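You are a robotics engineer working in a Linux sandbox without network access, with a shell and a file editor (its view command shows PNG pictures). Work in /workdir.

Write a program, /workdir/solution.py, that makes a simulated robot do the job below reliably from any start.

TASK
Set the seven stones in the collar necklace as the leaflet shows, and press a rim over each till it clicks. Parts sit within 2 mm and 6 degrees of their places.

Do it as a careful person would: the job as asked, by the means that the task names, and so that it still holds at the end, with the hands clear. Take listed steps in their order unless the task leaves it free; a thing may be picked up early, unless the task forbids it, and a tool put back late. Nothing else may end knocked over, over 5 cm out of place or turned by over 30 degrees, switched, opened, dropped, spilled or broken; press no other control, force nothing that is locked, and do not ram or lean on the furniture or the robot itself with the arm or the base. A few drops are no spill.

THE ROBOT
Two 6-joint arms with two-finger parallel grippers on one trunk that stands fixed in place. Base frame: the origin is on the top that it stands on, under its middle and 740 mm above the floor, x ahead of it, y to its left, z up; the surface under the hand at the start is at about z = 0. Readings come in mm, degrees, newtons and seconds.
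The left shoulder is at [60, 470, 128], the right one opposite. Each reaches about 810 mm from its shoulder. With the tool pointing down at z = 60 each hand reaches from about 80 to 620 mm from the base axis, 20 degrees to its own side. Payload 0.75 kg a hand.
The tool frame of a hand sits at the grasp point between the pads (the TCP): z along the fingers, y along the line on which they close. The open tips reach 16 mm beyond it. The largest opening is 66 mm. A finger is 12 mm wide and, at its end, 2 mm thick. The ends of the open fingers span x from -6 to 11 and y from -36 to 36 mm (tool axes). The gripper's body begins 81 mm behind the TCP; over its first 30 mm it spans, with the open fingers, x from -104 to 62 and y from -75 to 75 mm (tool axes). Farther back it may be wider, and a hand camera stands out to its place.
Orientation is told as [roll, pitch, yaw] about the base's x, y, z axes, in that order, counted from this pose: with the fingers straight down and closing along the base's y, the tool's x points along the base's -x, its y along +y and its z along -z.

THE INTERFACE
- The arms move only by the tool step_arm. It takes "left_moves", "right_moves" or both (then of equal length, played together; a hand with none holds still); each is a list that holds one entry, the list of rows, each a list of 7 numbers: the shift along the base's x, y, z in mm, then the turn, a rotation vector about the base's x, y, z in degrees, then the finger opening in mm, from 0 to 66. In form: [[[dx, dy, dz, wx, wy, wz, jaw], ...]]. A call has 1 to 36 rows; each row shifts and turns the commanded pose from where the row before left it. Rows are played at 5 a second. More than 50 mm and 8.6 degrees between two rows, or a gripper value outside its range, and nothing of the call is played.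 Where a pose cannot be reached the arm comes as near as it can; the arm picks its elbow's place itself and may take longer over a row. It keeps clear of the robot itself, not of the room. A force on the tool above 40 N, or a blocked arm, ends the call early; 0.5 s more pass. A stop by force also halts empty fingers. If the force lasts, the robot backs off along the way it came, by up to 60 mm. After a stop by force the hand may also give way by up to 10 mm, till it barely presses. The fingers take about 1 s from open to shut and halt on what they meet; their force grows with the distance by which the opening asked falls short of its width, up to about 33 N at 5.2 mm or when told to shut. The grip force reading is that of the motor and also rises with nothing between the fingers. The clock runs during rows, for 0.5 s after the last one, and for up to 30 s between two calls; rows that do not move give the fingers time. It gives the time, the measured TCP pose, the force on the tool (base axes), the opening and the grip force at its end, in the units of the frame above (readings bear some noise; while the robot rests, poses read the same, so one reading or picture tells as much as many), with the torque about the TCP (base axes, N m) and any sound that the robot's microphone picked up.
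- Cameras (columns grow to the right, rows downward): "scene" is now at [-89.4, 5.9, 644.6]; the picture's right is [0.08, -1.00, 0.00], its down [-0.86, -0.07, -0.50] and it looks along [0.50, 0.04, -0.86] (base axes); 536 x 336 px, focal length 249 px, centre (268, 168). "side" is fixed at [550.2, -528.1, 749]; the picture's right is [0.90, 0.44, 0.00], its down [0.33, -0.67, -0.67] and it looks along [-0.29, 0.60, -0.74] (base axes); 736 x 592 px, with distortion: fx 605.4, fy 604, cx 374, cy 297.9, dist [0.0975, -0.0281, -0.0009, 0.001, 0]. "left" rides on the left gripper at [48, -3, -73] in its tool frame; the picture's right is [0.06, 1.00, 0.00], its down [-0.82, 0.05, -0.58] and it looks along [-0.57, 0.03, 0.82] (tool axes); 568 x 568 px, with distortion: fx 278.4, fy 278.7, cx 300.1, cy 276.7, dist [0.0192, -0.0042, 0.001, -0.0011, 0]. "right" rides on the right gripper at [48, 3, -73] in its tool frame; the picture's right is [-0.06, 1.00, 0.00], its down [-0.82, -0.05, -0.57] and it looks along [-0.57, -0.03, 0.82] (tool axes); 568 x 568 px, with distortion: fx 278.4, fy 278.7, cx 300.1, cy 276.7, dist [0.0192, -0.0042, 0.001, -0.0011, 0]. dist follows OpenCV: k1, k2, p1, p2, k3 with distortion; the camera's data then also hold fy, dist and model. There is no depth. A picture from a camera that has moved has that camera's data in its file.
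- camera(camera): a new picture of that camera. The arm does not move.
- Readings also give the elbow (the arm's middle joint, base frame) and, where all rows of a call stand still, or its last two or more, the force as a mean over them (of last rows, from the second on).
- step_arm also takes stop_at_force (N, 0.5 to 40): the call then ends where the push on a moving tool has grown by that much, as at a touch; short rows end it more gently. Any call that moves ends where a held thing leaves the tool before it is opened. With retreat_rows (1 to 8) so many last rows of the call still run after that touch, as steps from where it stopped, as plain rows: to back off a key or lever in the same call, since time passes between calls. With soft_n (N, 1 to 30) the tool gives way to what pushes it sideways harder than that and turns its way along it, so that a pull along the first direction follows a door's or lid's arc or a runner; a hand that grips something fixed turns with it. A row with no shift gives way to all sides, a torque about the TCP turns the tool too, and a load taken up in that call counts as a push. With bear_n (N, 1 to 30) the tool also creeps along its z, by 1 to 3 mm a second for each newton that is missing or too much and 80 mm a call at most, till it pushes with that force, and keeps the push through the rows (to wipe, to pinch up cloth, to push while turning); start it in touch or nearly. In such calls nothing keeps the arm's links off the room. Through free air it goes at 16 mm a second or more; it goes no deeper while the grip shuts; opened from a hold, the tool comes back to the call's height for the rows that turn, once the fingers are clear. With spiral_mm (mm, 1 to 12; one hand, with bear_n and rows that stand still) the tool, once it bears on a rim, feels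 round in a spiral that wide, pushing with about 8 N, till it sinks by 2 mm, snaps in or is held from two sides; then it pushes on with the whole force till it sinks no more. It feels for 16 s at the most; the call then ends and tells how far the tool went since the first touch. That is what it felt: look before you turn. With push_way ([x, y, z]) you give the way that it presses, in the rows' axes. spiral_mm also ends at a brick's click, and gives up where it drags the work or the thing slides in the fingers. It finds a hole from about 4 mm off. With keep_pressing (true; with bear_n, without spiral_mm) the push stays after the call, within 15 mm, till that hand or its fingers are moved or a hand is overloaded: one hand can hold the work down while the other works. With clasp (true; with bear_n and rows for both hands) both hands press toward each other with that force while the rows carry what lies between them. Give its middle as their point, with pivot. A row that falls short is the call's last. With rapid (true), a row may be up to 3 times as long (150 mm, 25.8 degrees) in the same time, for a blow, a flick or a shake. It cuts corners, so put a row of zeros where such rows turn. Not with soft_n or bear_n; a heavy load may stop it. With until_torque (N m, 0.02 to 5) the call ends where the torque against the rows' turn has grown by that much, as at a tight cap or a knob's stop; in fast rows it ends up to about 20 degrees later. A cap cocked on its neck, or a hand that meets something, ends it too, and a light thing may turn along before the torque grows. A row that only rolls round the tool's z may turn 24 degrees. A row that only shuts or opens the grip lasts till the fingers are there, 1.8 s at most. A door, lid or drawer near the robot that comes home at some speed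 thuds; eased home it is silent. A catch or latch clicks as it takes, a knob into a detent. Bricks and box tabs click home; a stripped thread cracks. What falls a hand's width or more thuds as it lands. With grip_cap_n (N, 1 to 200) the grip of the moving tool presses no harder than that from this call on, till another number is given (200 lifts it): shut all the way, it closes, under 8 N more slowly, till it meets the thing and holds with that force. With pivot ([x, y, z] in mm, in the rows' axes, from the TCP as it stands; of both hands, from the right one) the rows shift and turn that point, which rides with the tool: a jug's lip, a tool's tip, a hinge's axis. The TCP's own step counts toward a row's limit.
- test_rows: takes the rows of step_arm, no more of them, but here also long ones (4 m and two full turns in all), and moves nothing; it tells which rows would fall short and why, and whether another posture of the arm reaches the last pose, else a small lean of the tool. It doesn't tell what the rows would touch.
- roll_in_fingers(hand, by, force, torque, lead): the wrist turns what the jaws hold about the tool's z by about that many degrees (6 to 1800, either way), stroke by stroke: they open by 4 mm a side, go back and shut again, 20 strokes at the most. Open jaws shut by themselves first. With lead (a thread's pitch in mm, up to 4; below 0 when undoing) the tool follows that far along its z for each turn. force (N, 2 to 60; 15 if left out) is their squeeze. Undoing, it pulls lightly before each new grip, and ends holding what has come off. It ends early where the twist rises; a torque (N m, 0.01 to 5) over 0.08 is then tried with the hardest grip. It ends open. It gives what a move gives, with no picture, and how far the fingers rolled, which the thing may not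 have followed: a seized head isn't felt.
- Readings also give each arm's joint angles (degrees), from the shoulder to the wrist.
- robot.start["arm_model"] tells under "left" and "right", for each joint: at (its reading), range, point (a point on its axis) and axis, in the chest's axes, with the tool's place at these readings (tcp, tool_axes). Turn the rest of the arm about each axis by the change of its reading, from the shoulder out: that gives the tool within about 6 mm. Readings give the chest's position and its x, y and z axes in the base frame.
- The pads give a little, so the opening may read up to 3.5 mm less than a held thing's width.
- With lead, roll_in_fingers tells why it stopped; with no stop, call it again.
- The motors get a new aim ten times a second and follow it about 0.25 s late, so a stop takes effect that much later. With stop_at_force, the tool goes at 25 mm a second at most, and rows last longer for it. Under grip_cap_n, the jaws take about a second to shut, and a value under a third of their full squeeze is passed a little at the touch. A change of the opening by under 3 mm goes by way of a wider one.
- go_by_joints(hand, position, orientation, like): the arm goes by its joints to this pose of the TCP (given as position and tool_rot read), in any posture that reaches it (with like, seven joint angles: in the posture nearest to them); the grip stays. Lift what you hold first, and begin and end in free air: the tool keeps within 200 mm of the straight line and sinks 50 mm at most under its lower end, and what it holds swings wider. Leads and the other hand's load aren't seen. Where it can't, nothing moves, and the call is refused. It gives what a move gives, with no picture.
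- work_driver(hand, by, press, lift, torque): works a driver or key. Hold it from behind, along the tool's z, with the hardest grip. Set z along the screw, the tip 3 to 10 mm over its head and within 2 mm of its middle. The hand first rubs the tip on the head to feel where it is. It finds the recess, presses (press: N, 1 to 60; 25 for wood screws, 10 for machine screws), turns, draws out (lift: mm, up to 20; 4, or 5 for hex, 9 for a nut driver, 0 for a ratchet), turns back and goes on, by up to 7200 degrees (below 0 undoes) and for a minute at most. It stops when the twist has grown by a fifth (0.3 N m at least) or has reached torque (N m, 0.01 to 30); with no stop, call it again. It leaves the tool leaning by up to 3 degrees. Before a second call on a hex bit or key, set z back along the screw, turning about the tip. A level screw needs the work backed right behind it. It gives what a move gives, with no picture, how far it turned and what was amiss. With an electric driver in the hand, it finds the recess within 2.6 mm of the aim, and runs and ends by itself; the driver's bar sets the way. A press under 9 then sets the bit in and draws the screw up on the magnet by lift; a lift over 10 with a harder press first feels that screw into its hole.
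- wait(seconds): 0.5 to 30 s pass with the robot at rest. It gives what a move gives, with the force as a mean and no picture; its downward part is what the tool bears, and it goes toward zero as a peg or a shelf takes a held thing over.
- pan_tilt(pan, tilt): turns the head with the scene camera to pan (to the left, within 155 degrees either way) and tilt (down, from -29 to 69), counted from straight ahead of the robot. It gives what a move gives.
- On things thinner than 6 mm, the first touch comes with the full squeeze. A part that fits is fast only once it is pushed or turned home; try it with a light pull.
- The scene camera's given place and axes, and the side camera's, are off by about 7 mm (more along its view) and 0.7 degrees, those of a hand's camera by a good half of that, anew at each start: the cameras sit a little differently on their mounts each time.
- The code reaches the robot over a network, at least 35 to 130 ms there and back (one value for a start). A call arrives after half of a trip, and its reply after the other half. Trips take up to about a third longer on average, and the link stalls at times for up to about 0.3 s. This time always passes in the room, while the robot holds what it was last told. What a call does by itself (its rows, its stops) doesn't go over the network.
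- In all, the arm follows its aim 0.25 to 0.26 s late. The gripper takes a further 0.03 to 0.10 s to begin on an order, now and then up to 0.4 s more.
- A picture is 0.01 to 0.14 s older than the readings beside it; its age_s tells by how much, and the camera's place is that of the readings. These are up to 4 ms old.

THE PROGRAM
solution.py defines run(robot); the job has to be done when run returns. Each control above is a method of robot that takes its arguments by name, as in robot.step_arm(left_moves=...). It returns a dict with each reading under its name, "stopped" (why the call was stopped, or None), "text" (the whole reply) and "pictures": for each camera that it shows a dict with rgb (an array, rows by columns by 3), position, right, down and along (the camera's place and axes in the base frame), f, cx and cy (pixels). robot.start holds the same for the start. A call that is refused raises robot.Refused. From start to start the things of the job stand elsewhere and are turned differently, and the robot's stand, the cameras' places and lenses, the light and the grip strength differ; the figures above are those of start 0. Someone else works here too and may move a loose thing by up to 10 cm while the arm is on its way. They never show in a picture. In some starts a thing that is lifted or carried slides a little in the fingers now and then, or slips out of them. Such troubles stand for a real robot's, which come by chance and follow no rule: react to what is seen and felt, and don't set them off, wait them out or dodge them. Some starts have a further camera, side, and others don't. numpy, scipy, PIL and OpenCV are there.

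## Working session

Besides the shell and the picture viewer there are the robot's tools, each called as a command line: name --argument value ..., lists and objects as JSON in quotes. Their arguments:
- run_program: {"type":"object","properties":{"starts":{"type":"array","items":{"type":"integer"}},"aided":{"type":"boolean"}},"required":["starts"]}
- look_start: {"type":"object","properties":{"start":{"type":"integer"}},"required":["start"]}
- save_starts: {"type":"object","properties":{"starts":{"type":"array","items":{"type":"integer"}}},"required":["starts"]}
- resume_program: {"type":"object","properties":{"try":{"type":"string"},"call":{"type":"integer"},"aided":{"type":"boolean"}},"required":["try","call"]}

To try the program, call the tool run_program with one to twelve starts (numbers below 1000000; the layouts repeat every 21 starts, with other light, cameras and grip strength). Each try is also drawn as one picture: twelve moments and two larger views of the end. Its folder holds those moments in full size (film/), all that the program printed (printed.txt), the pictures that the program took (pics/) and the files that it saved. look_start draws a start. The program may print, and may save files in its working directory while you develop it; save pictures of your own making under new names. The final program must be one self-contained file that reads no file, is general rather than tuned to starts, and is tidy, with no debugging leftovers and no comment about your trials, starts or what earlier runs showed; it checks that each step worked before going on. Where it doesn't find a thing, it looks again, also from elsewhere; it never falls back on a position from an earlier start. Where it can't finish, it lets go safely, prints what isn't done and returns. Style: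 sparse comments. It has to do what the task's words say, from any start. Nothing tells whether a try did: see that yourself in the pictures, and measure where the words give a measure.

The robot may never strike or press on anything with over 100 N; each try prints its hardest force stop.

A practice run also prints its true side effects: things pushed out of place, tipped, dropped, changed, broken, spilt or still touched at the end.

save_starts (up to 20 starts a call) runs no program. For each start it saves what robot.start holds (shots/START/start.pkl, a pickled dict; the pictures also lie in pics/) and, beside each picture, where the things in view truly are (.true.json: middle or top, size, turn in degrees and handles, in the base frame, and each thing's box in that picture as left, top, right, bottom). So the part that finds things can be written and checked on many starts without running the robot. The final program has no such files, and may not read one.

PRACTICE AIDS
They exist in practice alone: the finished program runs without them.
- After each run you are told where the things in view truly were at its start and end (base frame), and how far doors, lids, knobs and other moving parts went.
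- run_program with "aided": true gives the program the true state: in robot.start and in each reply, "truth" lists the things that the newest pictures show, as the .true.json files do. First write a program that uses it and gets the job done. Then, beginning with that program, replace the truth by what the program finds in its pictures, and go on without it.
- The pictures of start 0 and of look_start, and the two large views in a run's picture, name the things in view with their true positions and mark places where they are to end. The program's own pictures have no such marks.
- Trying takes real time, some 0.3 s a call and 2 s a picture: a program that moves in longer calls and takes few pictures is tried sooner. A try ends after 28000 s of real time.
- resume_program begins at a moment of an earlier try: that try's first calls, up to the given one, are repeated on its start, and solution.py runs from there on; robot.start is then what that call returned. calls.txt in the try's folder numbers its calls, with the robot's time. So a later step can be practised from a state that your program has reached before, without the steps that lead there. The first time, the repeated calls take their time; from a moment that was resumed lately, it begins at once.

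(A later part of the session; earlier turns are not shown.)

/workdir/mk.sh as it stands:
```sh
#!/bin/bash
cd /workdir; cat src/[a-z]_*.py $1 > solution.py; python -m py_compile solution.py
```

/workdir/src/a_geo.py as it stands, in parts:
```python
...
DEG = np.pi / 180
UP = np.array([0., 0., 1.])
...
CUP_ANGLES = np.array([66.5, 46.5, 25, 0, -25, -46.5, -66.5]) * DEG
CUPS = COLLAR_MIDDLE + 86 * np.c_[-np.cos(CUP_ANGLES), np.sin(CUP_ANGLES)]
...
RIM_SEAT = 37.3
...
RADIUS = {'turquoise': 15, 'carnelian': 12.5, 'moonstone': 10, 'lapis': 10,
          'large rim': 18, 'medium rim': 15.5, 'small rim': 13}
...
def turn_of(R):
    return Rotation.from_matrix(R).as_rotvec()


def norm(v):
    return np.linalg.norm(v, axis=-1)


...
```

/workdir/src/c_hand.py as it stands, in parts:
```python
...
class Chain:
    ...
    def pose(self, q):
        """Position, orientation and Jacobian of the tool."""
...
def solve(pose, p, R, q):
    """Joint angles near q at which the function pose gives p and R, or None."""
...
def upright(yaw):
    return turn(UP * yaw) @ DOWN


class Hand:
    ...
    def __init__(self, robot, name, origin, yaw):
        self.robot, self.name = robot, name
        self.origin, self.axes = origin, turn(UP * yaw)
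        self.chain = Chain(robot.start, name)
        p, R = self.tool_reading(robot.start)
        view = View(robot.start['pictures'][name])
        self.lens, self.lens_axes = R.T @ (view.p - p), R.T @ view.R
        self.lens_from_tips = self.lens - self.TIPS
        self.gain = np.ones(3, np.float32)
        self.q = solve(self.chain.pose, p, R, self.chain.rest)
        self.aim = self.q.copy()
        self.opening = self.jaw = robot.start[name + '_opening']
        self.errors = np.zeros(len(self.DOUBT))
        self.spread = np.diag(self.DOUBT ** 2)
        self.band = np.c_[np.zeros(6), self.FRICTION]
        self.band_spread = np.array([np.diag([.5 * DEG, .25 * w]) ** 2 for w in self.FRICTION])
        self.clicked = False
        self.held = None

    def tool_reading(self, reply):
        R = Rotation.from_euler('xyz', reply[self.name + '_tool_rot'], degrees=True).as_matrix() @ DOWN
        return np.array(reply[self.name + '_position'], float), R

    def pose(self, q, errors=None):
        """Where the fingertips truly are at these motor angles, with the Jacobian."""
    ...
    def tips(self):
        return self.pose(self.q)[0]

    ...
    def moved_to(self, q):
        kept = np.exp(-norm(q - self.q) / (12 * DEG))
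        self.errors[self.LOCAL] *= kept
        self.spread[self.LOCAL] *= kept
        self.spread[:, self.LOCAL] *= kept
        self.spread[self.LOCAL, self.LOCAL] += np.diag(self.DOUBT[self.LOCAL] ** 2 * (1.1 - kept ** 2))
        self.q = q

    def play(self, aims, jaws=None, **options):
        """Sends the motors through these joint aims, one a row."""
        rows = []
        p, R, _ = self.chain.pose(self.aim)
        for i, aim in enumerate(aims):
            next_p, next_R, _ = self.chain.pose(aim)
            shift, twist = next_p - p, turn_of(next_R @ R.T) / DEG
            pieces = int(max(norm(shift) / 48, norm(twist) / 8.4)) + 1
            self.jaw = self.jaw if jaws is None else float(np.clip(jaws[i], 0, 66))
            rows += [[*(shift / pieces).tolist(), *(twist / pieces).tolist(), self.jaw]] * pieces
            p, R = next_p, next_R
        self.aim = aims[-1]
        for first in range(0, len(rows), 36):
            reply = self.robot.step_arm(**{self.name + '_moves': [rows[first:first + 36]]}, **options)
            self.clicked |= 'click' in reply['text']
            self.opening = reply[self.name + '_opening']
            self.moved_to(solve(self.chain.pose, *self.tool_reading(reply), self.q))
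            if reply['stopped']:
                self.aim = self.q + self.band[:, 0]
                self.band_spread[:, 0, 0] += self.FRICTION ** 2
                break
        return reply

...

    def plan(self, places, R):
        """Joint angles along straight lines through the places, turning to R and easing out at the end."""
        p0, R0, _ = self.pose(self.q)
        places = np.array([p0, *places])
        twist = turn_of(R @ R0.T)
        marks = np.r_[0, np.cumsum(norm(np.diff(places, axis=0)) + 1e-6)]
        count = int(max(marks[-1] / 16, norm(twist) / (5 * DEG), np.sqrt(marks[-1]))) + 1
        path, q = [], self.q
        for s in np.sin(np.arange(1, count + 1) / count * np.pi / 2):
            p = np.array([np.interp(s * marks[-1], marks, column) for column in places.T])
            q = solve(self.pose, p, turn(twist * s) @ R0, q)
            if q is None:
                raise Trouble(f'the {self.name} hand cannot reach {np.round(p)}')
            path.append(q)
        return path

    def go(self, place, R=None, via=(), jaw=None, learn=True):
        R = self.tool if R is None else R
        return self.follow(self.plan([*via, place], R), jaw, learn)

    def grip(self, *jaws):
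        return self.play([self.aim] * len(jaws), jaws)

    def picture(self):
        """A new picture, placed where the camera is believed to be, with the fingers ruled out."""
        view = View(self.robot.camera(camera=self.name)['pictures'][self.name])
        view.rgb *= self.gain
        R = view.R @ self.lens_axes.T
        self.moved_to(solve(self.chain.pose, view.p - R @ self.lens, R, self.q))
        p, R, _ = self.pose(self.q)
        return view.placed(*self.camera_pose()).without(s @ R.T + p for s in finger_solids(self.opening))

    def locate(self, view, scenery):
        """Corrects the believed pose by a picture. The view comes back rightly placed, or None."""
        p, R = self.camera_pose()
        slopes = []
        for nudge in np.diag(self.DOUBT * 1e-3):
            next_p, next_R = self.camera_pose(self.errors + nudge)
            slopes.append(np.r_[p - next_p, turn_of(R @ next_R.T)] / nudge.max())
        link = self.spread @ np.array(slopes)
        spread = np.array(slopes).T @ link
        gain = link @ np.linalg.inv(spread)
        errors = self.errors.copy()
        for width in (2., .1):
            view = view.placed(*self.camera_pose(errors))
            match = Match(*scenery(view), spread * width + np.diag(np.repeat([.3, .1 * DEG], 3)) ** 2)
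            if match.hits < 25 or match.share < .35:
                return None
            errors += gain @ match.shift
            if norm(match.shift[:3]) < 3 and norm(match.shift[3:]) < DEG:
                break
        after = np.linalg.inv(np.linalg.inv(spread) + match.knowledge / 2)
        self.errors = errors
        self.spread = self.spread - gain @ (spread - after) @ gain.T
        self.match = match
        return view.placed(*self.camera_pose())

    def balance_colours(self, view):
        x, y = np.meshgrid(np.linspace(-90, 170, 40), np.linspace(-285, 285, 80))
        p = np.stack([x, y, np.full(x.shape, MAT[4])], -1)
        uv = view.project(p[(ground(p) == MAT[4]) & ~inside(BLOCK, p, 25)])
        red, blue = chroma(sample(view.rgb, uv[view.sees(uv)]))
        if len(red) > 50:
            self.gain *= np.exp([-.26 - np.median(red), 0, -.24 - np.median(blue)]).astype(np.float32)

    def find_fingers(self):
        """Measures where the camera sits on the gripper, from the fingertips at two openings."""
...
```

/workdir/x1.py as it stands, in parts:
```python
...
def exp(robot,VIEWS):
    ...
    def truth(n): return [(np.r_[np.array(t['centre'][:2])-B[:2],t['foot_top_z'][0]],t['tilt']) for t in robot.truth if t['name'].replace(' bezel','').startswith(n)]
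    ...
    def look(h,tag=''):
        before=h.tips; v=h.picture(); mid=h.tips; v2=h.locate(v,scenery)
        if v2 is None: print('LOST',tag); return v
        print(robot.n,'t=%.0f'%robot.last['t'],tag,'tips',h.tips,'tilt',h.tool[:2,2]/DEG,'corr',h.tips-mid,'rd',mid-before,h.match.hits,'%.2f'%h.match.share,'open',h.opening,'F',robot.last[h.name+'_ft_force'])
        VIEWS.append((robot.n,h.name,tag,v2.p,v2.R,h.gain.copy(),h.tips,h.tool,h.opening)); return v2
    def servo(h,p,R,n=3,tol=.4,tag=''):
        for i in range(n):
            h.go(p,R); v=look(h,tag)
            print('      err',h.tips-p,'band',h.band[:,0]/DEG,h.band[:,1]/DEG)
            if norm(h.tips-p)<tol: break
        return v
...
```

View /workdir/pics/a.png

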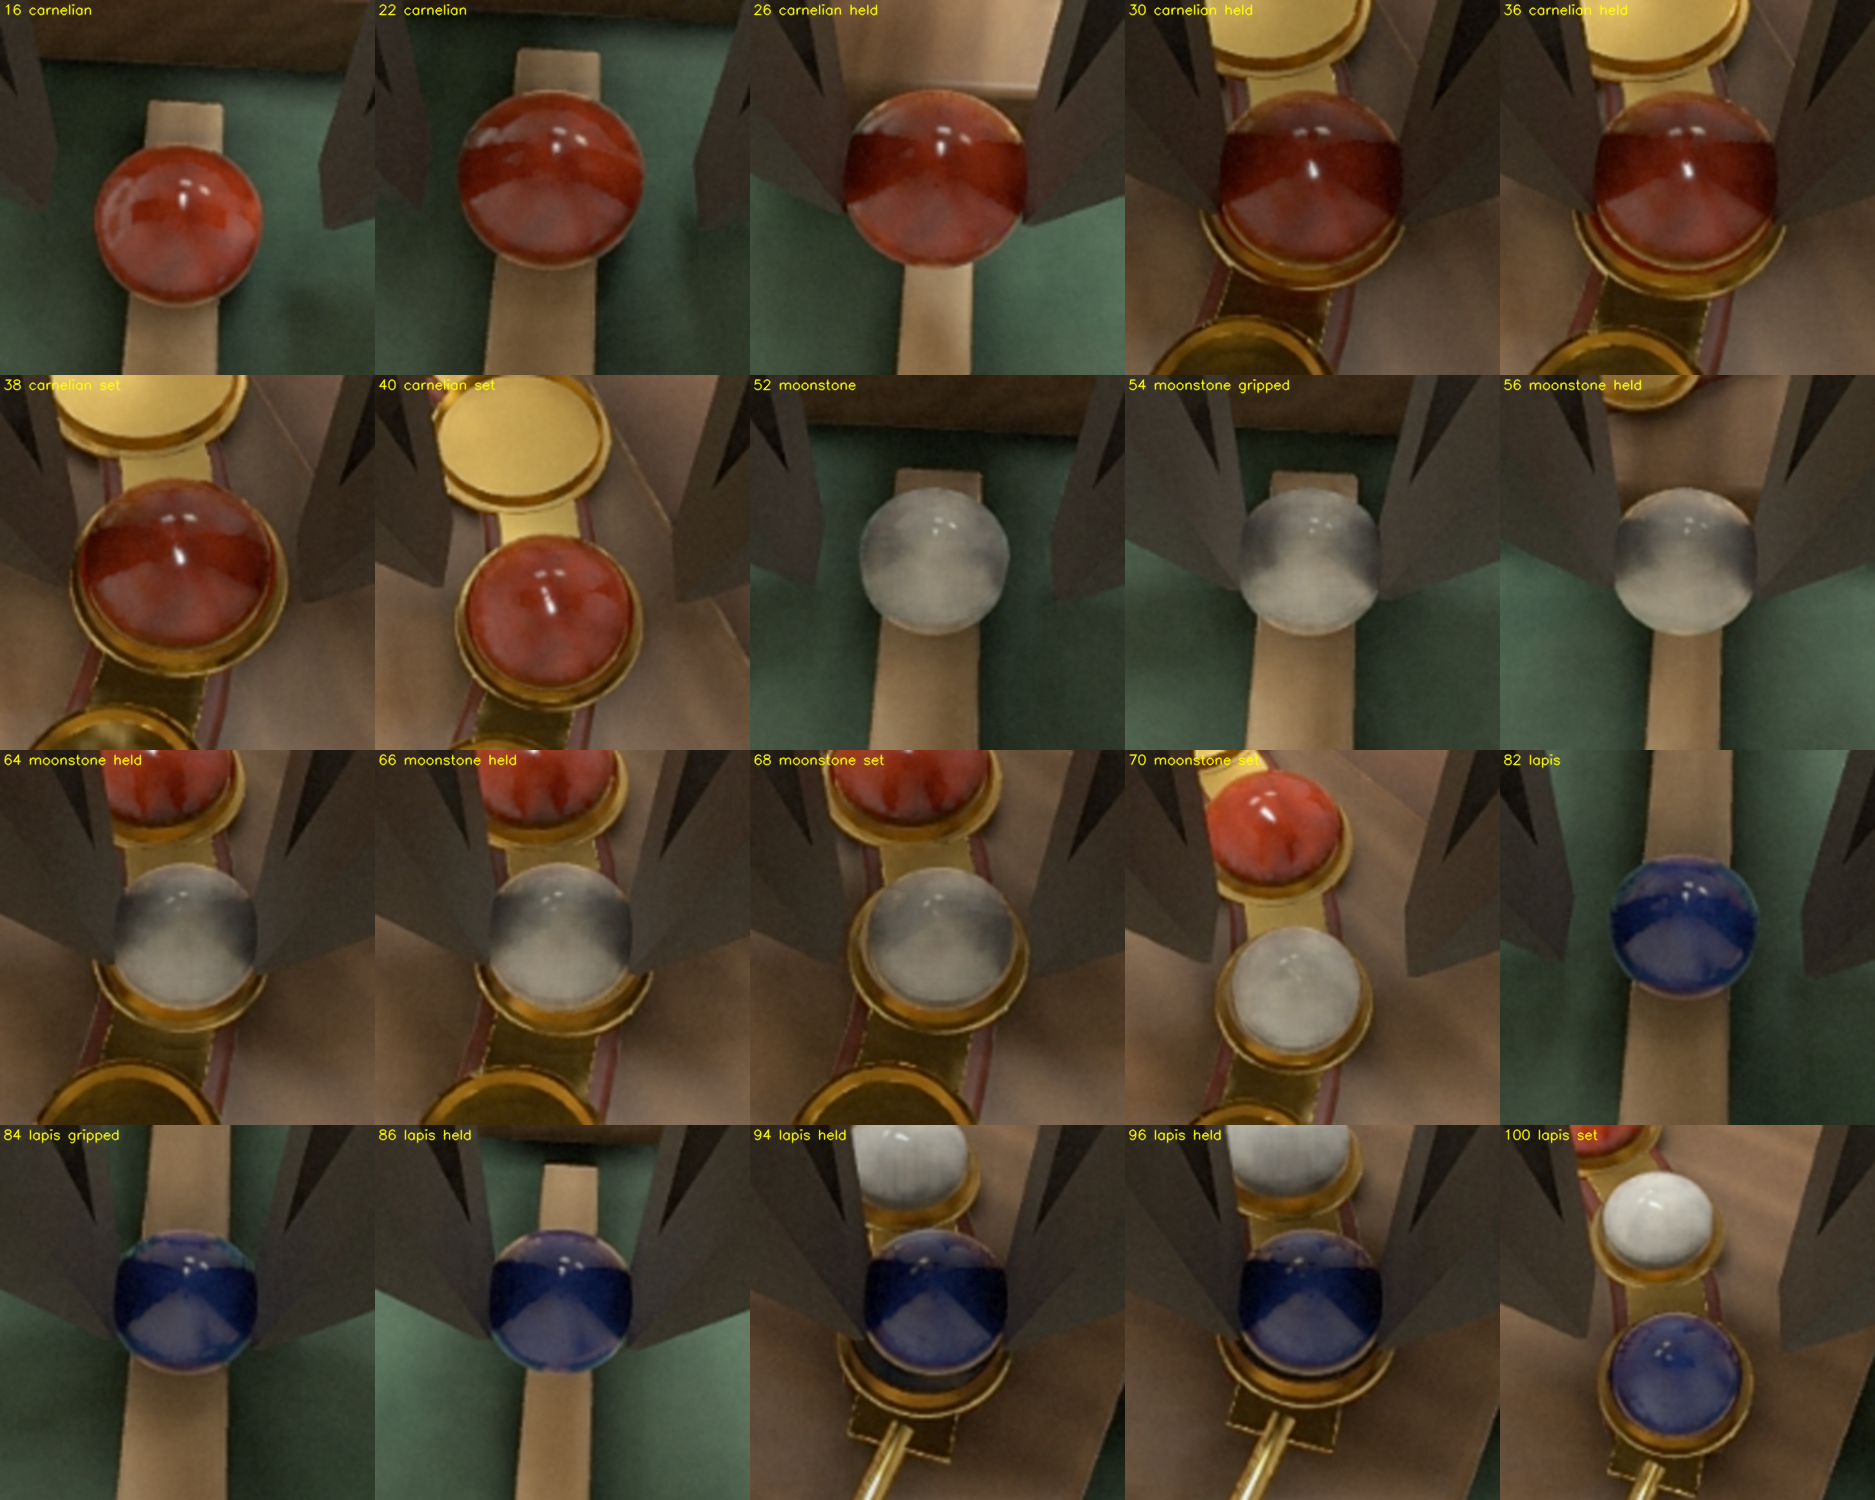

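```bash
cd /workdir && python - <<'E'
s=open('src/c_hand.py').read()
a=s.index("        self.band = np.c_"); b=s.index("        self.clicked = False")
s=s[:a]+'''        self.reading_bias = np.zeros(3)
        self.reading = None
        self.bands = np.c_[self.FRICTION, np.zeros((6, 6))]
        self.bands_spread = np.array([np.diag([.25 * w / DEG, .1, .6, .5, .5, .5, .5]) ** 2 * DEG ** 2
                                      for w in self.FRICTION])
        self.lesson = None
'''+s[b:]
a=s.index("    def play("); b=s.index("    def plan(")
s=s[:a]+'''    def lead_terms(self, q, way):
        """What each motor's lead over its joint depends on: the way it moves, and the posture."""
        lever = self.chain.pose(q)[2][2] / 300
        terms = np.tile([0, 1, 1, np.cos(q[5]), np.sin(q[5]), lever[1], lever[2]], (6, 1))
        terms[:, 0] = way
        return terms

    def lead(self, q, way=0):
        return (self.lead_terms(q, way) * self.bands).sum(1)

    def learn_lead(self):
        if self.lesson:
            goal, way = self.lesson
            terms = self.lead_terms(goal, way)
            for j in np.flatnonzero(abs(way) > .9):
                link = self.bands_spread[j] @ terms[j]
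                gain = link / (terms[j] @ link + (.06 * DEG) ** 2)
                self.bands[j] += gain * (goal[j] - self.q[j])
                self.bands_spread[j] -= np.outer(gain, link)
        self.lesson = None

    def play(self, aims, jaws=None, **options):
        """Sends the motors through these joint aims, one a row."""
        self.learn_lead()
        rows = []
        p, R, _ = self.chain.pose(self.aim)
        for i, aim in enumerate(aims):
            next_p, next_R, _ = self.chain.pose(aim)
            shift, twist = next_p - p, turn_of(next_R @ R.T) / DEG
            pieces = int(max(norm(shift) / 48, norm(twist) / 8.4)) + 1
            self.jaw = self.jaw if jaws is None else float(np.clip(jaws[i], 0, 66))
            rows += [[*(shift / pieces).tolist(), *(twist / pieces).tolist(), self.jaw]] * pieces
            p, R = next_p, next_R
        self.aim = aims[-1]
        for first in range(0, len(rows), 36):
            reply = self.robot.step_arm(**{self.name + '_moves': [rows[first:first + 36]]}, **options)
            self.clicked |= 'click' in reply['text']
            self.opening = reply[self.name + '_opening']
            self.reading, R = self.tool_reading(reply)
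            self.moved_to(solve(self.chain.pose, self.reading - self.reading_bias, R, self.q))
            if reply['stopped']:
                self.aim = self.q + self.lead(self.q)
                self.bands_spread[:, 1, 1] += self.FRICTION ** 2
                break
        return reply

    def follow(self, path, jaw=None, learn=True):
        """Leads each joint along the path by its friction, then lets it rest in the middle of its dead band."""
        self.learn_lead()
        steps = np.diff([self.q, *path], axis=0)
        way, aims = np.zeros(6), []
        for q, step in zip(path, steps):
            way = np.clip(way + step / (.02 * DEG), -1, 1)
            aims.append(q + self.lead(q, way))
        aims += [aims[-1]] * 4 + [path[-1] + self.lead(path[-1])]
        reply = self.play(aims, None if jaw is None else [jaw] * len(aims))
        self.bands_spread[:, 1, 1] += (.015 * DEG + .003 * norm(steps.sum(0))) ** 2
        if learn and not reply['stopped']:
            self.lesson = path[-1], way
        return reply

'''+s[b:]
s=s.replace('''        self.moved_to(solve(self.chain.pose, view.p - R @ self.lens, R, self.q))
''','''        p = view.p - R @ self.lens
        if self.reading is not None:
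            self.reading_bias += np.clip(.5 * (self.reading - p - self.reading_bias), -.5, .5)
        self.moved_to(solve(self.chain.pose, p, R, self.q))
''')
s=s.replace("if match.hits < 25 or match.share < .35:","if match.hits < 25 or match.share < .25:")
open('src/c_hand.py','w').write(s)
s=open('x1.py').read()
s=s.replace("""print('      err',h.tips-p,'band',h.band[:,0]/DEG,h.band[:,1]/DEG)""","""print('      err',h.tips-p,'dq',(h.q-h.lesson[0])/DEG,h.lesson[1].round(0),'c',h.lead(h.q)/DEG,h.bands[:,0]/DEG)""")
s+='''    h.go(np.array([-20,280,180.]),upright(0),via=[h.tips+UP*50]); h=Rr
    h.go(np.array([-50,-40,170.]),upright(0)); v=look(h); h.balance_colours(v)
    h.go(np.array([-45,-10,95.]),upright(0)); look(h)
    print('fingers',h.find_fingers(),h.lens_from_tips-(h.lens-h.TIPS)); look(h)
    K=np.array([80,80,80,40,40,40])*1000.
    def press(h,forces,tag):
        q=h.q.copy(); J=h.pose(q)[2]; way=np.sign(J[2]*-1)*(abs(J[2])>100)
        for F in forces:
            aim=q+h.lead(q,way)+J[2]*-F/K
            h.clicked=False; r=h.play([(aim+h.aim)/2]+[aim]*4); look(h,tag+' F=%d'%F); print('      dq',(h.q-q)/DEG,(aim-h.q-h.lead(h.q))/DEG,truth(tag))
            if h.clicked: print(r['text']); break
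        h.play([(h.q+h.lead(h.q)+h.aim)/2]+[h.q+h.lead(h.q)]*3); look(h,tag+' relaxed'); print(truth(tag))
    for kind,ci,p in(('medium rim',2,[55,-144,16.]),('small rim',1,[-35,-137,16.]),('small rim',0,[-35,-183,16.])):
        p=np.array(p); R=upright(90*DEG); w=2*RADIUS[kind]
        h.go(p+UP*45,R,via=[np.r_[h.tips[:2],70],np.r_[p[:2],70]],jaw=w+12); look(h,kind)
        servo(h,p+UP*16,R,2,tag=kind); servo(h,p+UP*2.5,R,3,tag=kind)
        h.grip(w+6,w+2,w-2,w-6,0,0,0); look(h,kind+' gripped')
        h.go(p+UP*45,R); look(h,kind+' held')
        c=np.r_[CUPS[ci],RIM_SEAT]; R=upright(90*DEG-CUP_ANGLES[ci])
        h.go(c+UP*24,R,via=[np.r_[h.tips[:2],72],np.r_[c[:2],72]]); look(h,kind+' held')
        servo(h,c+UP*12,R,3,tag=kind+' held'); servo(h,c+UP*7,R,2,tag=kind+' held')
        print(truth(kind),c)
        h.go(c+UP*3,R,learn=False); look(h,kind+' down'); print(truth(kind),c)
        if ci==2: press(h,[3,6,10,14,18,22,26,30],kind)
        if ci==1:
            h.grip(w-2,w+1,w+4,w+6,w+6); look(h,kind+' released'); print(truth(kind),c)
            h.go(c+UP*18,R); look(h,kind+' released'); h.grip(*[w-5]*4)
            servo(h,c+UP*13,R,3,tag=kind+' above'); h.go(c+UP*8,R,learn=False); look(h,kind+' touch')
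            press(h,[3,6,10,14,18,22,26,30],kind)
        if ci==0:
            for F in(10,20,30):
                r=h.play([h.aim]*15,bear_n=F); print(r['text']); look(h,kind+' bear'); print(truth(kind),c)
                if 'click' in r['text']: break
        if ci!=1: h.grip(w-2,w+1,w+4,w+6,w+6); look(h,kind+' set')
        h.go(c+UP*25,R); look(h,kind+' set'); print(truth(kind),c)
'''
open('x2.py','w').write(s)
E
./mk.sh x2.py
```

```text
(no output)
```

run_program --starts '[0]' --aided true

```text
start 0: the program ran to its end; ended at 346 s after 262 calls; force stops 12, the hardest at 60 N; side effects: collar base is still touched; picture: runs/008_start0/film.png
truly, at the start (base frame, mm): turquoise cabochon middle [186.0, 225.0, 14.0], turned -118.0 degrees; carnelian cabochon middle [340.0, 248.0, 22.0], turned 127.0 degrees; carnelian cabochon middle [340.0, 124.0, 22.0], turned 164.0 degrees; moonstone cabochon middle [250.0, 209.0, 22.0], turned -159.0 degrees; moonstone cabochon middle [250.0, 117.0, 22.0], turned -122.0 degrees; lapis cabochon middle [250.0, 163.0, 22.0], turned -85.0 degrees; lapis cabochon middle [250.0, 255.0, 22.0], turned -48.0 degrees; large bezel rim middle [340.0, -226.0, 20.0], turned 90.0 degrees; medium bezel rim middle [340.0, -164.0, 20.0], turned 90.0 degrees; medium bezel rim middle [340.0, -288.0, 20.0], turned 90.0 degrees; small bezel rim middle [250.0, -295.0, 20.0], turned 90.0 degrees; small bezel rim middle [250.0, -249.0, 20.0], turned 90.0 degrees; small bezel rim middle [250.0, -203.0, 20.0], turned 90.0 degrees; small bezel rim middle [250.0, -157.0, 20.0], turned 90.0 degrees; collar setting block middle [285.0, -20.0, 24.0], turned -90.0 degrees; green work board middle [325.0, -20.0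, 8.0], turned -90.0 degrees
truly, at the end (base frame, mm): turquoise cabochon middle [186.0, 225.0, 14.0], turned -118.0 degrees; carnelian cabochon middle [340.0, 248.0, 22.0], turned 127.0 degrees; carnelian cabochon middle [220.0, 15.0, 43.0], turned 140.0 degrees; moonstone cabochon middle [250.0, 209.0, 22.0], turned -159.0 degrees; moonstone cabochon middle [238.0, 41.0, 43.0], turned -167.0 degrees; lapis cabochon middle [263.0, 58.0, 43.0], turned -149.0 degrees; lapis cabochon middle [250.0, 255.0, 22.0], turned -48.0 degrees; large bezel rim middle [340.0, -226.0, 20.0], turned 90.0 degrees; medium bezel rim middle [220.0, 15.0, 41.0], turned 65.0 degrees; medium bezel rim middle [340.0, -288.0, 20.0], turned 90.0 degrees; small bezel rim middle [250.0, -295.0, 20.0], turned 90.0 degrees; small bezel rim middle [250.0, -249.0, 20.0], turned 90.0 degrees; small bezel rim middle [263.0, 58.0, 41.0], turned 21.0 degrees; small bezel rim middle [238.0, 41.0, 41.0], turned 43.0 degrees; collar setting block middle [286.0, -21.0, 24.0], turned -90.0 degrees; green work board middle [325.0, -20.0, 8.0], turned -90.0 degrees
56.4, 51.8]
right_tool_rot: [1.1, -0.9, 24.4]
right_ft_force: [-2.4, -2.7, 22.6]
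right_mean force: [0.7, 4.03, 21.9]
right_moment: [-1.09, 0.22, -0.01]
right_opening: 24.8
right_grip_force: 32.6
right_joint angles: [68.1, 48.4, 0.0, 47.5, 0.2, 82.7, 43.7]
right_elbow: [158.0, -224.9, 282.9]
right joints allow a turn about the tool's z of: [130.0, -210.0]
chest position: [0.2, -0.1, 128.0]
chest axes: [[1.0, 0.0, 0.0002], [0.0, 1.0, 0.0], [-0.0002, 0.0, 1.0]]
head pan, tilt: [4.8, 59.9]
stops so far: 12, the hardest at 60 N
256 t=336 small rim bear tips [-20.26  80.24  38.19] tilt [0.88 1.73] corr [-0.21 -0.5  -0.25] rd [ 0.37 -0.04  0.48] 147 0.58 open 24.8 F [-2.4, -2.7, 22.6]
[(array([ -35., -275.,   16.]), 0), (array([ -35., -229.,   16.]), 0), (array([-22.,  77.,  38.]), 0), (array([-47.,  60.,  38.]), 0)] [-22.29  78.87  37.3 ]
t: 340.2
left_position: [272.9, 264.4, 197.9]
left_tool_rot: [2.1, 0.0, 0.9]
left_ft_force: [0.0, 0.4, -0.1]
left_mean force: [-0.05, -0.01, 0.02]
left_moment: [-0.03, 0.02, -0.02]
left_opening: 26.1
left_grip_force: 0.1
left_joint angles: [44.9, -10.6, 0.0, 107.6, -1.4, 84.6, 45.9]
left_elbow: [62.0, 468.0, 434.0]
right_position: [271.2, 57.0, 51.9]
right_tool_rot: [1.5, -1.3, 24.3]
right_ft_force: [-0.8, -1.7, 37.6]
right_mean force: [-0.31, 1.25, 34.62]
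right_moment: [-1.44, 0.36, -0.04]
right_opening: 24.9
right_grip_force: 32.9
right_joint angles: [68.1, 48.1, 0.0, 48.1, 0.2, 81.9, 43.7]
right_elbow: [158.2, -226.1, 283.9]
right joints allow a turn about the tool's z of: [130.0, -210.0]
chest position: [0.2, -0.1, 128.0]
chest axes: [[1.0, 0.0, 0.0003], [0.0, 1.0, 0.0], [-0.0003, 0.0, 1.0]]
head pan, tilt: [4.8, 59.9]
stops so far: 12, the hardest at 60 N
258 t=340 small rim bear tips [-19.94  80.32  38.21] tilt [1.14 2.23] corr [ 0.02 -0.8   0.18] rd [-0.11  0.24 -0.1 ] 147 0.57 open 24.9 F [-0.8, -1.7, 37.6]
[(array([ -35., -275.,   16.]), 0), (array([ -35., -229.,   16.]), 0), (array([-22.,  78.,  38.]), 0), (array([-47.,  61.,  38.]), 0)] [-22.29  78.87  37.3 ]
260 t=343 small rim set tips [-19.82  79.67  37.03] tilt [1.16 2.19] corr [-0.01 -0.45 -0.01] rd [ 0.06 -0.06 -0.13] 154 0.56 open 32.2 F [0.9, 2.1, -0.4]
262 t=346 small rim set tips [-18.47  82.19  33.1 ] tilt [1.05 1.97] corr [-0.17 -0.22 -0.32] rd [0.26 0.14 0.41] 152 0.57 open 31.9 F [9.6, 24.9, 15.7]
[(array([ -35., -275.,   16.]), 0), (array([ -35., -229.,   16.]), 0), (array([-22.,  78.,  37.]), 0), (array([-47.,  61.,  38.]), 0)] [-22.29  78.87  37.3 ]
```

```bash
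cd /workdir && grep -v '^ *$' runs/008_start0/printed.txt | cut -c1-200 | grep -E "err|fingers" | head -70
```

```text
fingers True [0.33 1.63 1.09]
      err [3.95 3.47 0.09] dq [-0.7  -0.03  0.04  0.07  0.06 -0.6 ] [ 1.  1.  1. -1. -1.  1.] c [-0.13 -0.65  0.06 -1.17 -0.91  0.74] [0.1  0.93 0.39 0.14 0.05 0.1 ]
      err [-0.17  0.79 -0.5 ] dq [-0.1  -0.03  0.18  0.08 -0.06 -0.05] [ 1. -1.  1. -1. -1.  1.] c [ 0.56 -0.64  0.05 -1.21 -0.94  1.08] [0.1  0.94 0.39 0.16 0.05 0.17]
      err [-0.85  1.4  -0.72] dq [ 0.04 -0.22  0.48 -0.14 -0.23  0.15] [ 1.  1.  1. -1. -1.  1.] c [ 0.62 -0.62 -0.04 -1.24 -0.91  1.1 ] [0.1  0.94 0.39 0.17 0.05 0.17]
      err [-0.44  0.25  0.3 ] dq [ 0.01 -0.14  0.17 -0.03 -0.1  -0.11] [ 0.  1. -1.  1.  1. -1.] c [ 0.6  -0.54 -0.22 -1.19 -0.82  1.05] [0.1  0.95 0.39 0.16 0.05 0.16]
      err [-0.8   0.39  0.39] dq [ 0.03 -0.13  0.12  0.02  0.05  0.01] [-1.  1. -1.  1.  1.  1.] c [ 0.6  -0.49 -0.3  -1.18 -0.78  1.08] [0.1  0.96 0.46 0.16 0.08 0.15]
      err [-0.36 -0.12 -0.83] dq [ 0.06  0.05  0.04 -0.   -0.07 -0.04] [ 0. -1.  1.  1. -1. -1.] c [ 0.62 -0.83 -0.03 -1.22 -0.93  0.99] [0.1  1.09 0.47 0.16 0.09 0.14]
      err [ 0.56 -1.46  1.83] dq [ 0.03  0.09 -0.52 -0.1   0.23 -0.05] [-1. -1. -1. -1.  1.  1.] c [ 0.62 -0.85 -0.04 -1.23 -0.9   1.  ] [0.1  1.1  0.47 0.16 0.08 0.14]
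      err [-0.57 -0.86  1.32] dq [ 0.05 -0.01 -0.25  0.08  0.25  0.21] [-1. -1.  1.  1. -1.  1.] c [ 0.61 -0.88  0.15 -1.22 -0.98  1.03] [0.1  1.11 0.39 0.16 0.06 0.14]
      err [-0.15  0.77  0.62] dq [ 0.04 -0.22  0.23 -0.13 -0.09  0.06] [-1.  1.  1. -1. -1. -1.] c [ 0.59 -0.87  0.22 -1.29 -1.05  0.96] [0.11 1.11 0.41 0.16 0.07 0.13]
      err [-0.06 -0.09 -0.05] dq [-0.04 -0.09  0.08  0.08 -0.15  0.14] [-1.  1.  1.  1. -1.  1.] c [ 0.51 -0.5  -0.24 -1.06 -0.8   1.14] [0.11 1.14 0.45 0.15 0.09 0.13]
      err [-0.74  0.13 -0.35] dq [ 0.03  0.04  0.06  0.06  0.01 -0.2 ] [ 1.  1.  1. -1. -1. -1.] c [ 0.53 -0.43 -0.33 -1.11 -0.7   1.05] [0.11 1.14 0.45 0.14 0.09 0.13]
      err [ 0.46 -0.9   1.39] dq [ 0.   -0.19 -0.05  0.09 -0.09 -0.29] [-1. -1. -1. -1. -1.  1.] c [ 0.51 -0.46 -0.34 -1.13 -0.71  1.14] [0.11 1.14 0.45 0.14 0.09 0.12]
      err [-0.67  0.84 -1.29] dq [-0.02  0.16  0.08  0.09  0.04 -0.26] [ 1.  1.  1. -1.  1.  1.] c [ 0.51 -0.37 -0.36 -1.16 -0.67  1.23] [0.11 1.11 0.45 0.15 0.09 0.13]
      err [0.5  0.83 1.52] dq [-0.02 -0.39  0.36 -0.14 -0.2  -0.03] [-1.  1.  1.  1. -1.  1.] c [ 0.48 -1.19  0.51 -1.26 -1.89  1.08] [0.11 1.1  0.43 0.15 0.09 0.13]
      err [ 0.54 -0.91  0.78] dq [-0.05 -0.08 -0.04 -0.   -0.23  0.01] [ 1.  1. -1.  1.  1. -1.] c [ 0.49 -0.99  0.32 -1.19 -1.79  1.09] [0.11 1.1  0.43 0.15 0.09 0.13]
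      err [ 0.27 -0.83  0.05] dq [ 0.03  0.13 -0.18 -0.03 -0.01  0.06] [ 1.  1. -1. -0.  1. -1.] c [ 0.51 -0.95  0.32 -1.18 -1.7   1.09] [0.11 1.1  0.42 0.15 0.11 0.13]
      err [-0.01 -0.07  0.56] dq [ 0.04 -0.14  0.03 -0.03 -0.09  0.07] [-1.  1.  1.  1. -1. -1.] c [ 0.5  -0.99  0.37 -1.18 -1.69  1.08] [0.11 1.1  0.42 0.15 0.11 0.14]
      err [-0.47 -0.82  2.15] dq [ 0.14 -0.21 -0.16  0.03  0.24  0.24] [ 1.  1.  1. -1. -1.  1.] c [ 0.67 -0.38 -0.28 -1.19 -0.88  1.43] [0.11 1.09 0.42 0.15 0.11 0.14]
      err [ 0.18 -0.34  0.  ] dq [-0.1   0.14 -0.19  0.19  0.12 -0.45] [-1.  1.  1. -1. -1. -1.] c [ 0.59 -0.26 -0.19 -1.21 -1.03  1.29] [0.1  1.09 0.42 0.15 0.11 0.14]
      err [-0.   -0.86  0.21] dq [ 0.01  0.01 -0.09  0.02  0.02 -0.21] [ 1.  1.  1. -1. -1.  1.] c [ 0.63 -0.28 -0.17 -1.28 -1.05  1.48] [0.1  1.09 0.42 0.15 0.11 0.11]
      err [ 1.3  -1.07  1.02] dq [-0.17 -0.09 -0.12  0.22 -0.16 -0.06] [-1. -1.  1. -1. -0.  1.] c [ 0.62 -0.29 -0.13 -1.29 -1.06  1.56] [0.1  1.09 0.42 0.15 0.11 0.12]
      err [-1.01  0.34 -0.67] dq [ 0.05 -0.04  0.23  0.12 -0.14  0.15] [ 1.  1.  1. -1.  1.  1.] c [ 0.67 -0.24 -0.11 -1.36 -1.05  1.58] [0.09 1.08 0.42 0.15 0.11 0.12]
      err [ 0.77 -0.24  0.67] dq [-0.08  0.07 -0.27 -0.03  0.14 -0.02] [-1.  1.  1.  1. -1. -1.] c [ 0.43 -1.24  0.61 -0.98 -2.16  0.72] [0.09 1.08 0.41 0.15 0.12 0.13]
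      err [ 0.45 -1.37  0.14] dq [ 0.06 -0.01 -0.02 -0.08 -0.27 -0.03] [-0. -1.  1.  1. -1. -1.] c [ 0.5  -1.28  0.76 -0.96 -2.24  0.73] [0.09 1.08 0.41 0.15 0.12 0.13]
      err [-0.48 -0.06 -0.2 ] dq [ 0.11 -0.02  0.05 -0.1  -0.08  0.05] [-1. -1.  1.  1.  1. -1.] c [ 0.5  -1.28  0.76 -0.93 -2.14  0.74] [0.09 1.08 0.41 0.15 0.12 0.13]
      err [0.32 0.02 0.8 ] dq [ 0.04 -0.16  0.14 -0.18 -0.1   0.01] [-1.  1.  1.  1. -1. -1.] c [ 0.44 -1.27  0.74 -0.9  -2.11  0.73] [0.09 1.07 0.41 0.15 0.12 0.13]
fingers True [1.17 0.04 4.46]
      err [ 2.84 -1.22 -0.31] dq [-0.44  0.22 -0.37  0.13  0.33 -0.05] [ 1.  1.  1. -1. -1.  1.] c [ 0.25 -0.06 -0.06 -1.48 -1.61  1.18] [0.1  1.   0.35 0.11 0.09 0.09]
      err [ 0.55  0.38 -0.35] dq [-0.05  0.17 -0.23 -0.01  0.13 -0.12] [ 1. -1.  1. -1. -1.  1.] c [ 0.68 -0.18  0.16 -1.56 -1.81  1.21] [0.1  0.99 0.35 0.11 0.09 0.1 ]
      err [-0.59  0.   -0.6 ] dq [-0.02  0.01  0.15  0.14 -0.15 -0.16] [ 0.  1.  1.  1. -1.  1.] c [ 0.7  -0.28  0.26 -1.55 -1.86  1.25] [0.1  1.07 0.35 0.11 0.09 0.11]
      err [-0.14 -0.67 -0.11] dq [ 0.01 -0.07  0.11 -0.12  0.05 -0.  ] [-0.  1. -1. -1.  1.  1.] c [ 0.7  -0.28  0.2  -1.61 -1.81  1.31] [0.1  1.07 0.35 0.09 0.09 0.11]
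      err [-0.14  0.63  0.08] dq [ 0.04 -0.06  0.06  0.14 -0.13 -0.12] [-1.  1. -1.  1. -1.  0.] c [ 0.7  -0.26  0.15 -1.58 -1.82  1.31] [0.1  1.08 0.38 0.08 0.08 0.11]
      err [-1.51  0.41 -1.37] dq [ 0.14 -0.08  0.37  0.07 -0.44 -0.18] [-1.  1.  1. -1. -1. -1.] c [ 0.44 -0.01 -0.88 -1.04 -0.13  0.51] [0.1  1.07 0.4  0.06 0.11 0.11]
      err [-1.49 -0.82 -1.  ] dq [ 0.09 -0.1   0.33  0.1  -0.09  0.11] [-1.  1. -1. -1.  1.  1.] c [ 0.31  0.04 -1.06 -1.08  0.1   0.6 ] [0.1  1.07 0.4  0.06 0.11 0.09]
      err [ 0.87 -0.2  -0.07] dq [-0.08  0.07 -0.04 -0.08  0.06 -0.09] [-1.  1. -1. -1.  1. -1.] c [ 0.26  0.08 -1.2  -1.12  0.14  0.56] [0.1  1.07 0.44 0.07 0.12 0.08]
      err [-0.08  0.2  -0.15] dq [-0.05  0.07 -0.12  0.19  0.06 -0.07] [ 1.  1.  1.  1. -1.  1.] c [ 0.29  0.05 -1.19 -1.09  0.12  0.59] [0.1  1.07 0.44 0.06 0.12 0.08]
      err [0.34 0.22 1.2 ] dq [-0.02 -0.25  0.12 -0.08 -0.17 -0.02] [-1.  1.  1.  1. -1.  1.] c [ 0.5  -0.41 -0.36 -1.3  -1.13  1.21] [0.11 1.07 0.45 0.05 0.13 0.08]
      err [0.45 0.38 0.07] dq [ 0.    0.01 -0.11 -0.01 -0.04 -0.15] [ 0.  1. -1.  1.  1.  1.] c [ 0.51 -0.27 -0.43 -1.25 -1.04  1.22] [0.11 1.07 0.45 0.05 0.13 0.08]
      err [-0.66 -0.32  0.29] dq [ 0.01 -0.15  0.18  0.09 -0.07  0.16] [-1.  1.  1.  1. -1.  1.] c [ 0.51 -0.28 -0.39 -1.25 -1.01  1.29] [0.11 1.07 0.44 0.05 0.13 0.09]
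      err [0.22 0.99 0.14] dq [ 0.01  0.06 -0.15  0.05 -0.05 -0.3 ] [-1.  1. -1. -1.  0. -1.] c [ 0.51 -0.23 -0.46 -1.28 -0.99  1.23] [0.11 1.07 0.43 0.05 0.13 0.09]
      err [0.47 0.48 1.47] dq [ 0.06 -0.2   0.06 -0.12 -0.08  0.02] [-1. -1.  1. -1.  1.  1.] c [ 0.51 -0.24 -0.41 -1.3  -0.99  1.32] [0.11 1.07 0.42 0.05 0.13 0.06]
      err [-0.42 -2.55 -2.87] dq [-0.09  0.02  0.51  0.01 -0.01  0.05] [ 1.  1.  1. -1. -1. -1.] c [ 0.01  0.   -1.74 -0.67  1.03  0.34] [0.11 1.02 0.42 0.04 0.13 0.06]
      err [ 0.04 -1.21 -1.03] dq [-0.05 -0.08  0.34  0.02 -0.08  0.1 ] [ 1.  1. -1. -1.  1. -1.] c [ 0.1  -0.01 -2.01 -0.67  1.04  0.31] [0.11 1.02 0.42 0.04 0.13 0.06]
      err [0.42 0.12 0.03] dq [-0.02 -0.06  0.17  0.03 -0.24 -0.14] [ 1.  1. -1. -1.  1. -1.] c [ 0.12  0.02 -2.15 -0.67  1.07  0.28] [0.11 1.02 0.44 0.04 0.14 0.06]
      err [-0.48 -1.    0.93] dq [ 0.05 -0.13 -0.05 -0.11  0.41 -0.07] [ 1.  1.  1. -1. -1.  1.] c [ 0.13  0.04 -2.19 -0.68  1.14  0.32] [0.11 1.02 0.44 0.05 0.14 0.06]
      err [0.53 0.18 1.21] dq [-0.02 -0.12  0.02 -0.08 -0.08  0.06] [-1.  1. -1.  1. -1.  1.] c [ 0.11  0.07 -2.19 -0.65  1.03  0.34] [0.11 1.02 0.45 0.04 0.16 0.06]
      err [ 0.06  0.37 -0.52] dq [-0.01  0.01  0.08  0.07 -0.24 -0.03] [ 1.  1. -1. -1. -1.  1.] c [ 0.12  0.04 -2.37 -0.66  1.2   0.35] [0.11 1.04 0.46 0.05 0.18 0.06]
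      err [ 0.27 -1.16 -0.25] dq [-0.05 -0.11  0.2   0.    0.08 -0.07] [ 1.  1. -1. -1.  1.  1.] c [ 0.12  0.04 -2.37 -0.68  1.26  0.36] [0.11 1.04 0.46 0.05 0.17 0.06]
      err [0.79 0.21 3.36] dq [-0.09 -0.2  -0.3   0.07  0.37 -0.1 ] [ 1.  1. -1. -1.  0.  1.] c [ 0.14  0.07 -2.44 -0.68  1.24  0.38] [0.11 1.05 0.46 0.05 0.17 0.06]
      err [-0.81  0.71  0.41] dq [ 0.18 -0.03 -0.04 -0.1   0.01 -0.56] [-1.  1.  1.  1. -1. -1.] c [ 0.73 -0.59 -0.25 -1.09 -0.95  1.04] [0.11 1.05 0.46 0.05 0.16 0.06]
      err [ 0.28 -0.06 -0.58] dq [-0.02  0.09  0.02  0.02 -0.07  0.03] [-1.  1.  0.  1. -1.  1.] c [ 0.56 -0.56 -0.23 -1.03 -0.95  1.37] [0.11 1.05 0.46 0.05 0.16 0.06]
      err [-0.84  0.58 -0.01] dq [ 0.18 -0.06  0.06 -0.1  -0.06  0.23] [ 1.  1.  1.  0. -1. -1.] c [ 0.56 -0.6  -0.24 -1.04 -0.9   1.39] [0.11 1.05 0.46 0.05 0.16 0.06]
      err [0.17 1.24 0.13] dq [ 0.17  0.03 -0.18 -0.12  0.02  0.12] [-1.  1. -1.  1.  1. -1.] c [ 0.48 -0.58 -0.28 -1.04 -0.88  1.31] [0.09 1.05 0.46 0.05 0.16 0.07]
      err [0.38 1.27 2.3 ] dq [-0.02 -0.27 -0.08  0.13 -0.04 -0.3 ] [-1. -1.  1.  1.  1. -1.] c [ 0.43 -0.59 -0.21 -1.   -0.9   1.26] [0.1  1.05 0.45 0.05 0.16 0.07]
      err [-0.6  -0.35 -5.22] dq [-0.13  0.2   0.58  0.3  -0.45  0.34] [ 1.  1.  1. -1. -1.  1.] c [-0.12  1.19 -3.32 -0.43  1.95  0.6 ] [0.1  1.01 0.45 0.05 0.16 0.06]
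      err [-0.76  0.11 -6.2 ] dq [ 0.09  0.33  0.57 -0.07 -0.69 -0.03] [ 1. -1. -1. -1.  1. -1.] c [ 0.01  1.08 -3.61 -0.6   2.17  0.43] [0.1  1.   0.45 0.06 0.16 0.06]
      err [-1.49 -0.63 -4.93] dq [ 0.02  0.32  0.19  0.02  0.33 -0.01] [-1. -1. -1.  1.  1. -1.] c [-0.03  0.96 -3.83 -0.57  2.44  0.45] [0.1  1.02 0.47 0.06 0.18 0.06]
      err [-1.11  0.1  -1.13] dq [ 0.08  0.41 -0.42  0.05  0.59  0.07] [-1. -1.  1. -1. -1. -1.] c [-0.04  0.86 -3.89 -0.58  2.33  0.46] [0.1  1.02 0.47 0.06 0.18 0.06]
      err [-0.84  0.14 -1.1 ] dq [ 0.06  0.3  -0.33  0.08  0.26 -0.04] [-1. -1.  1. -1. -1.  1.] c [-0.06  0.74 -3.76 -0.6   2.15  0.43] [0.11 1.03 0.48 0.06 0.19 0.06]
```

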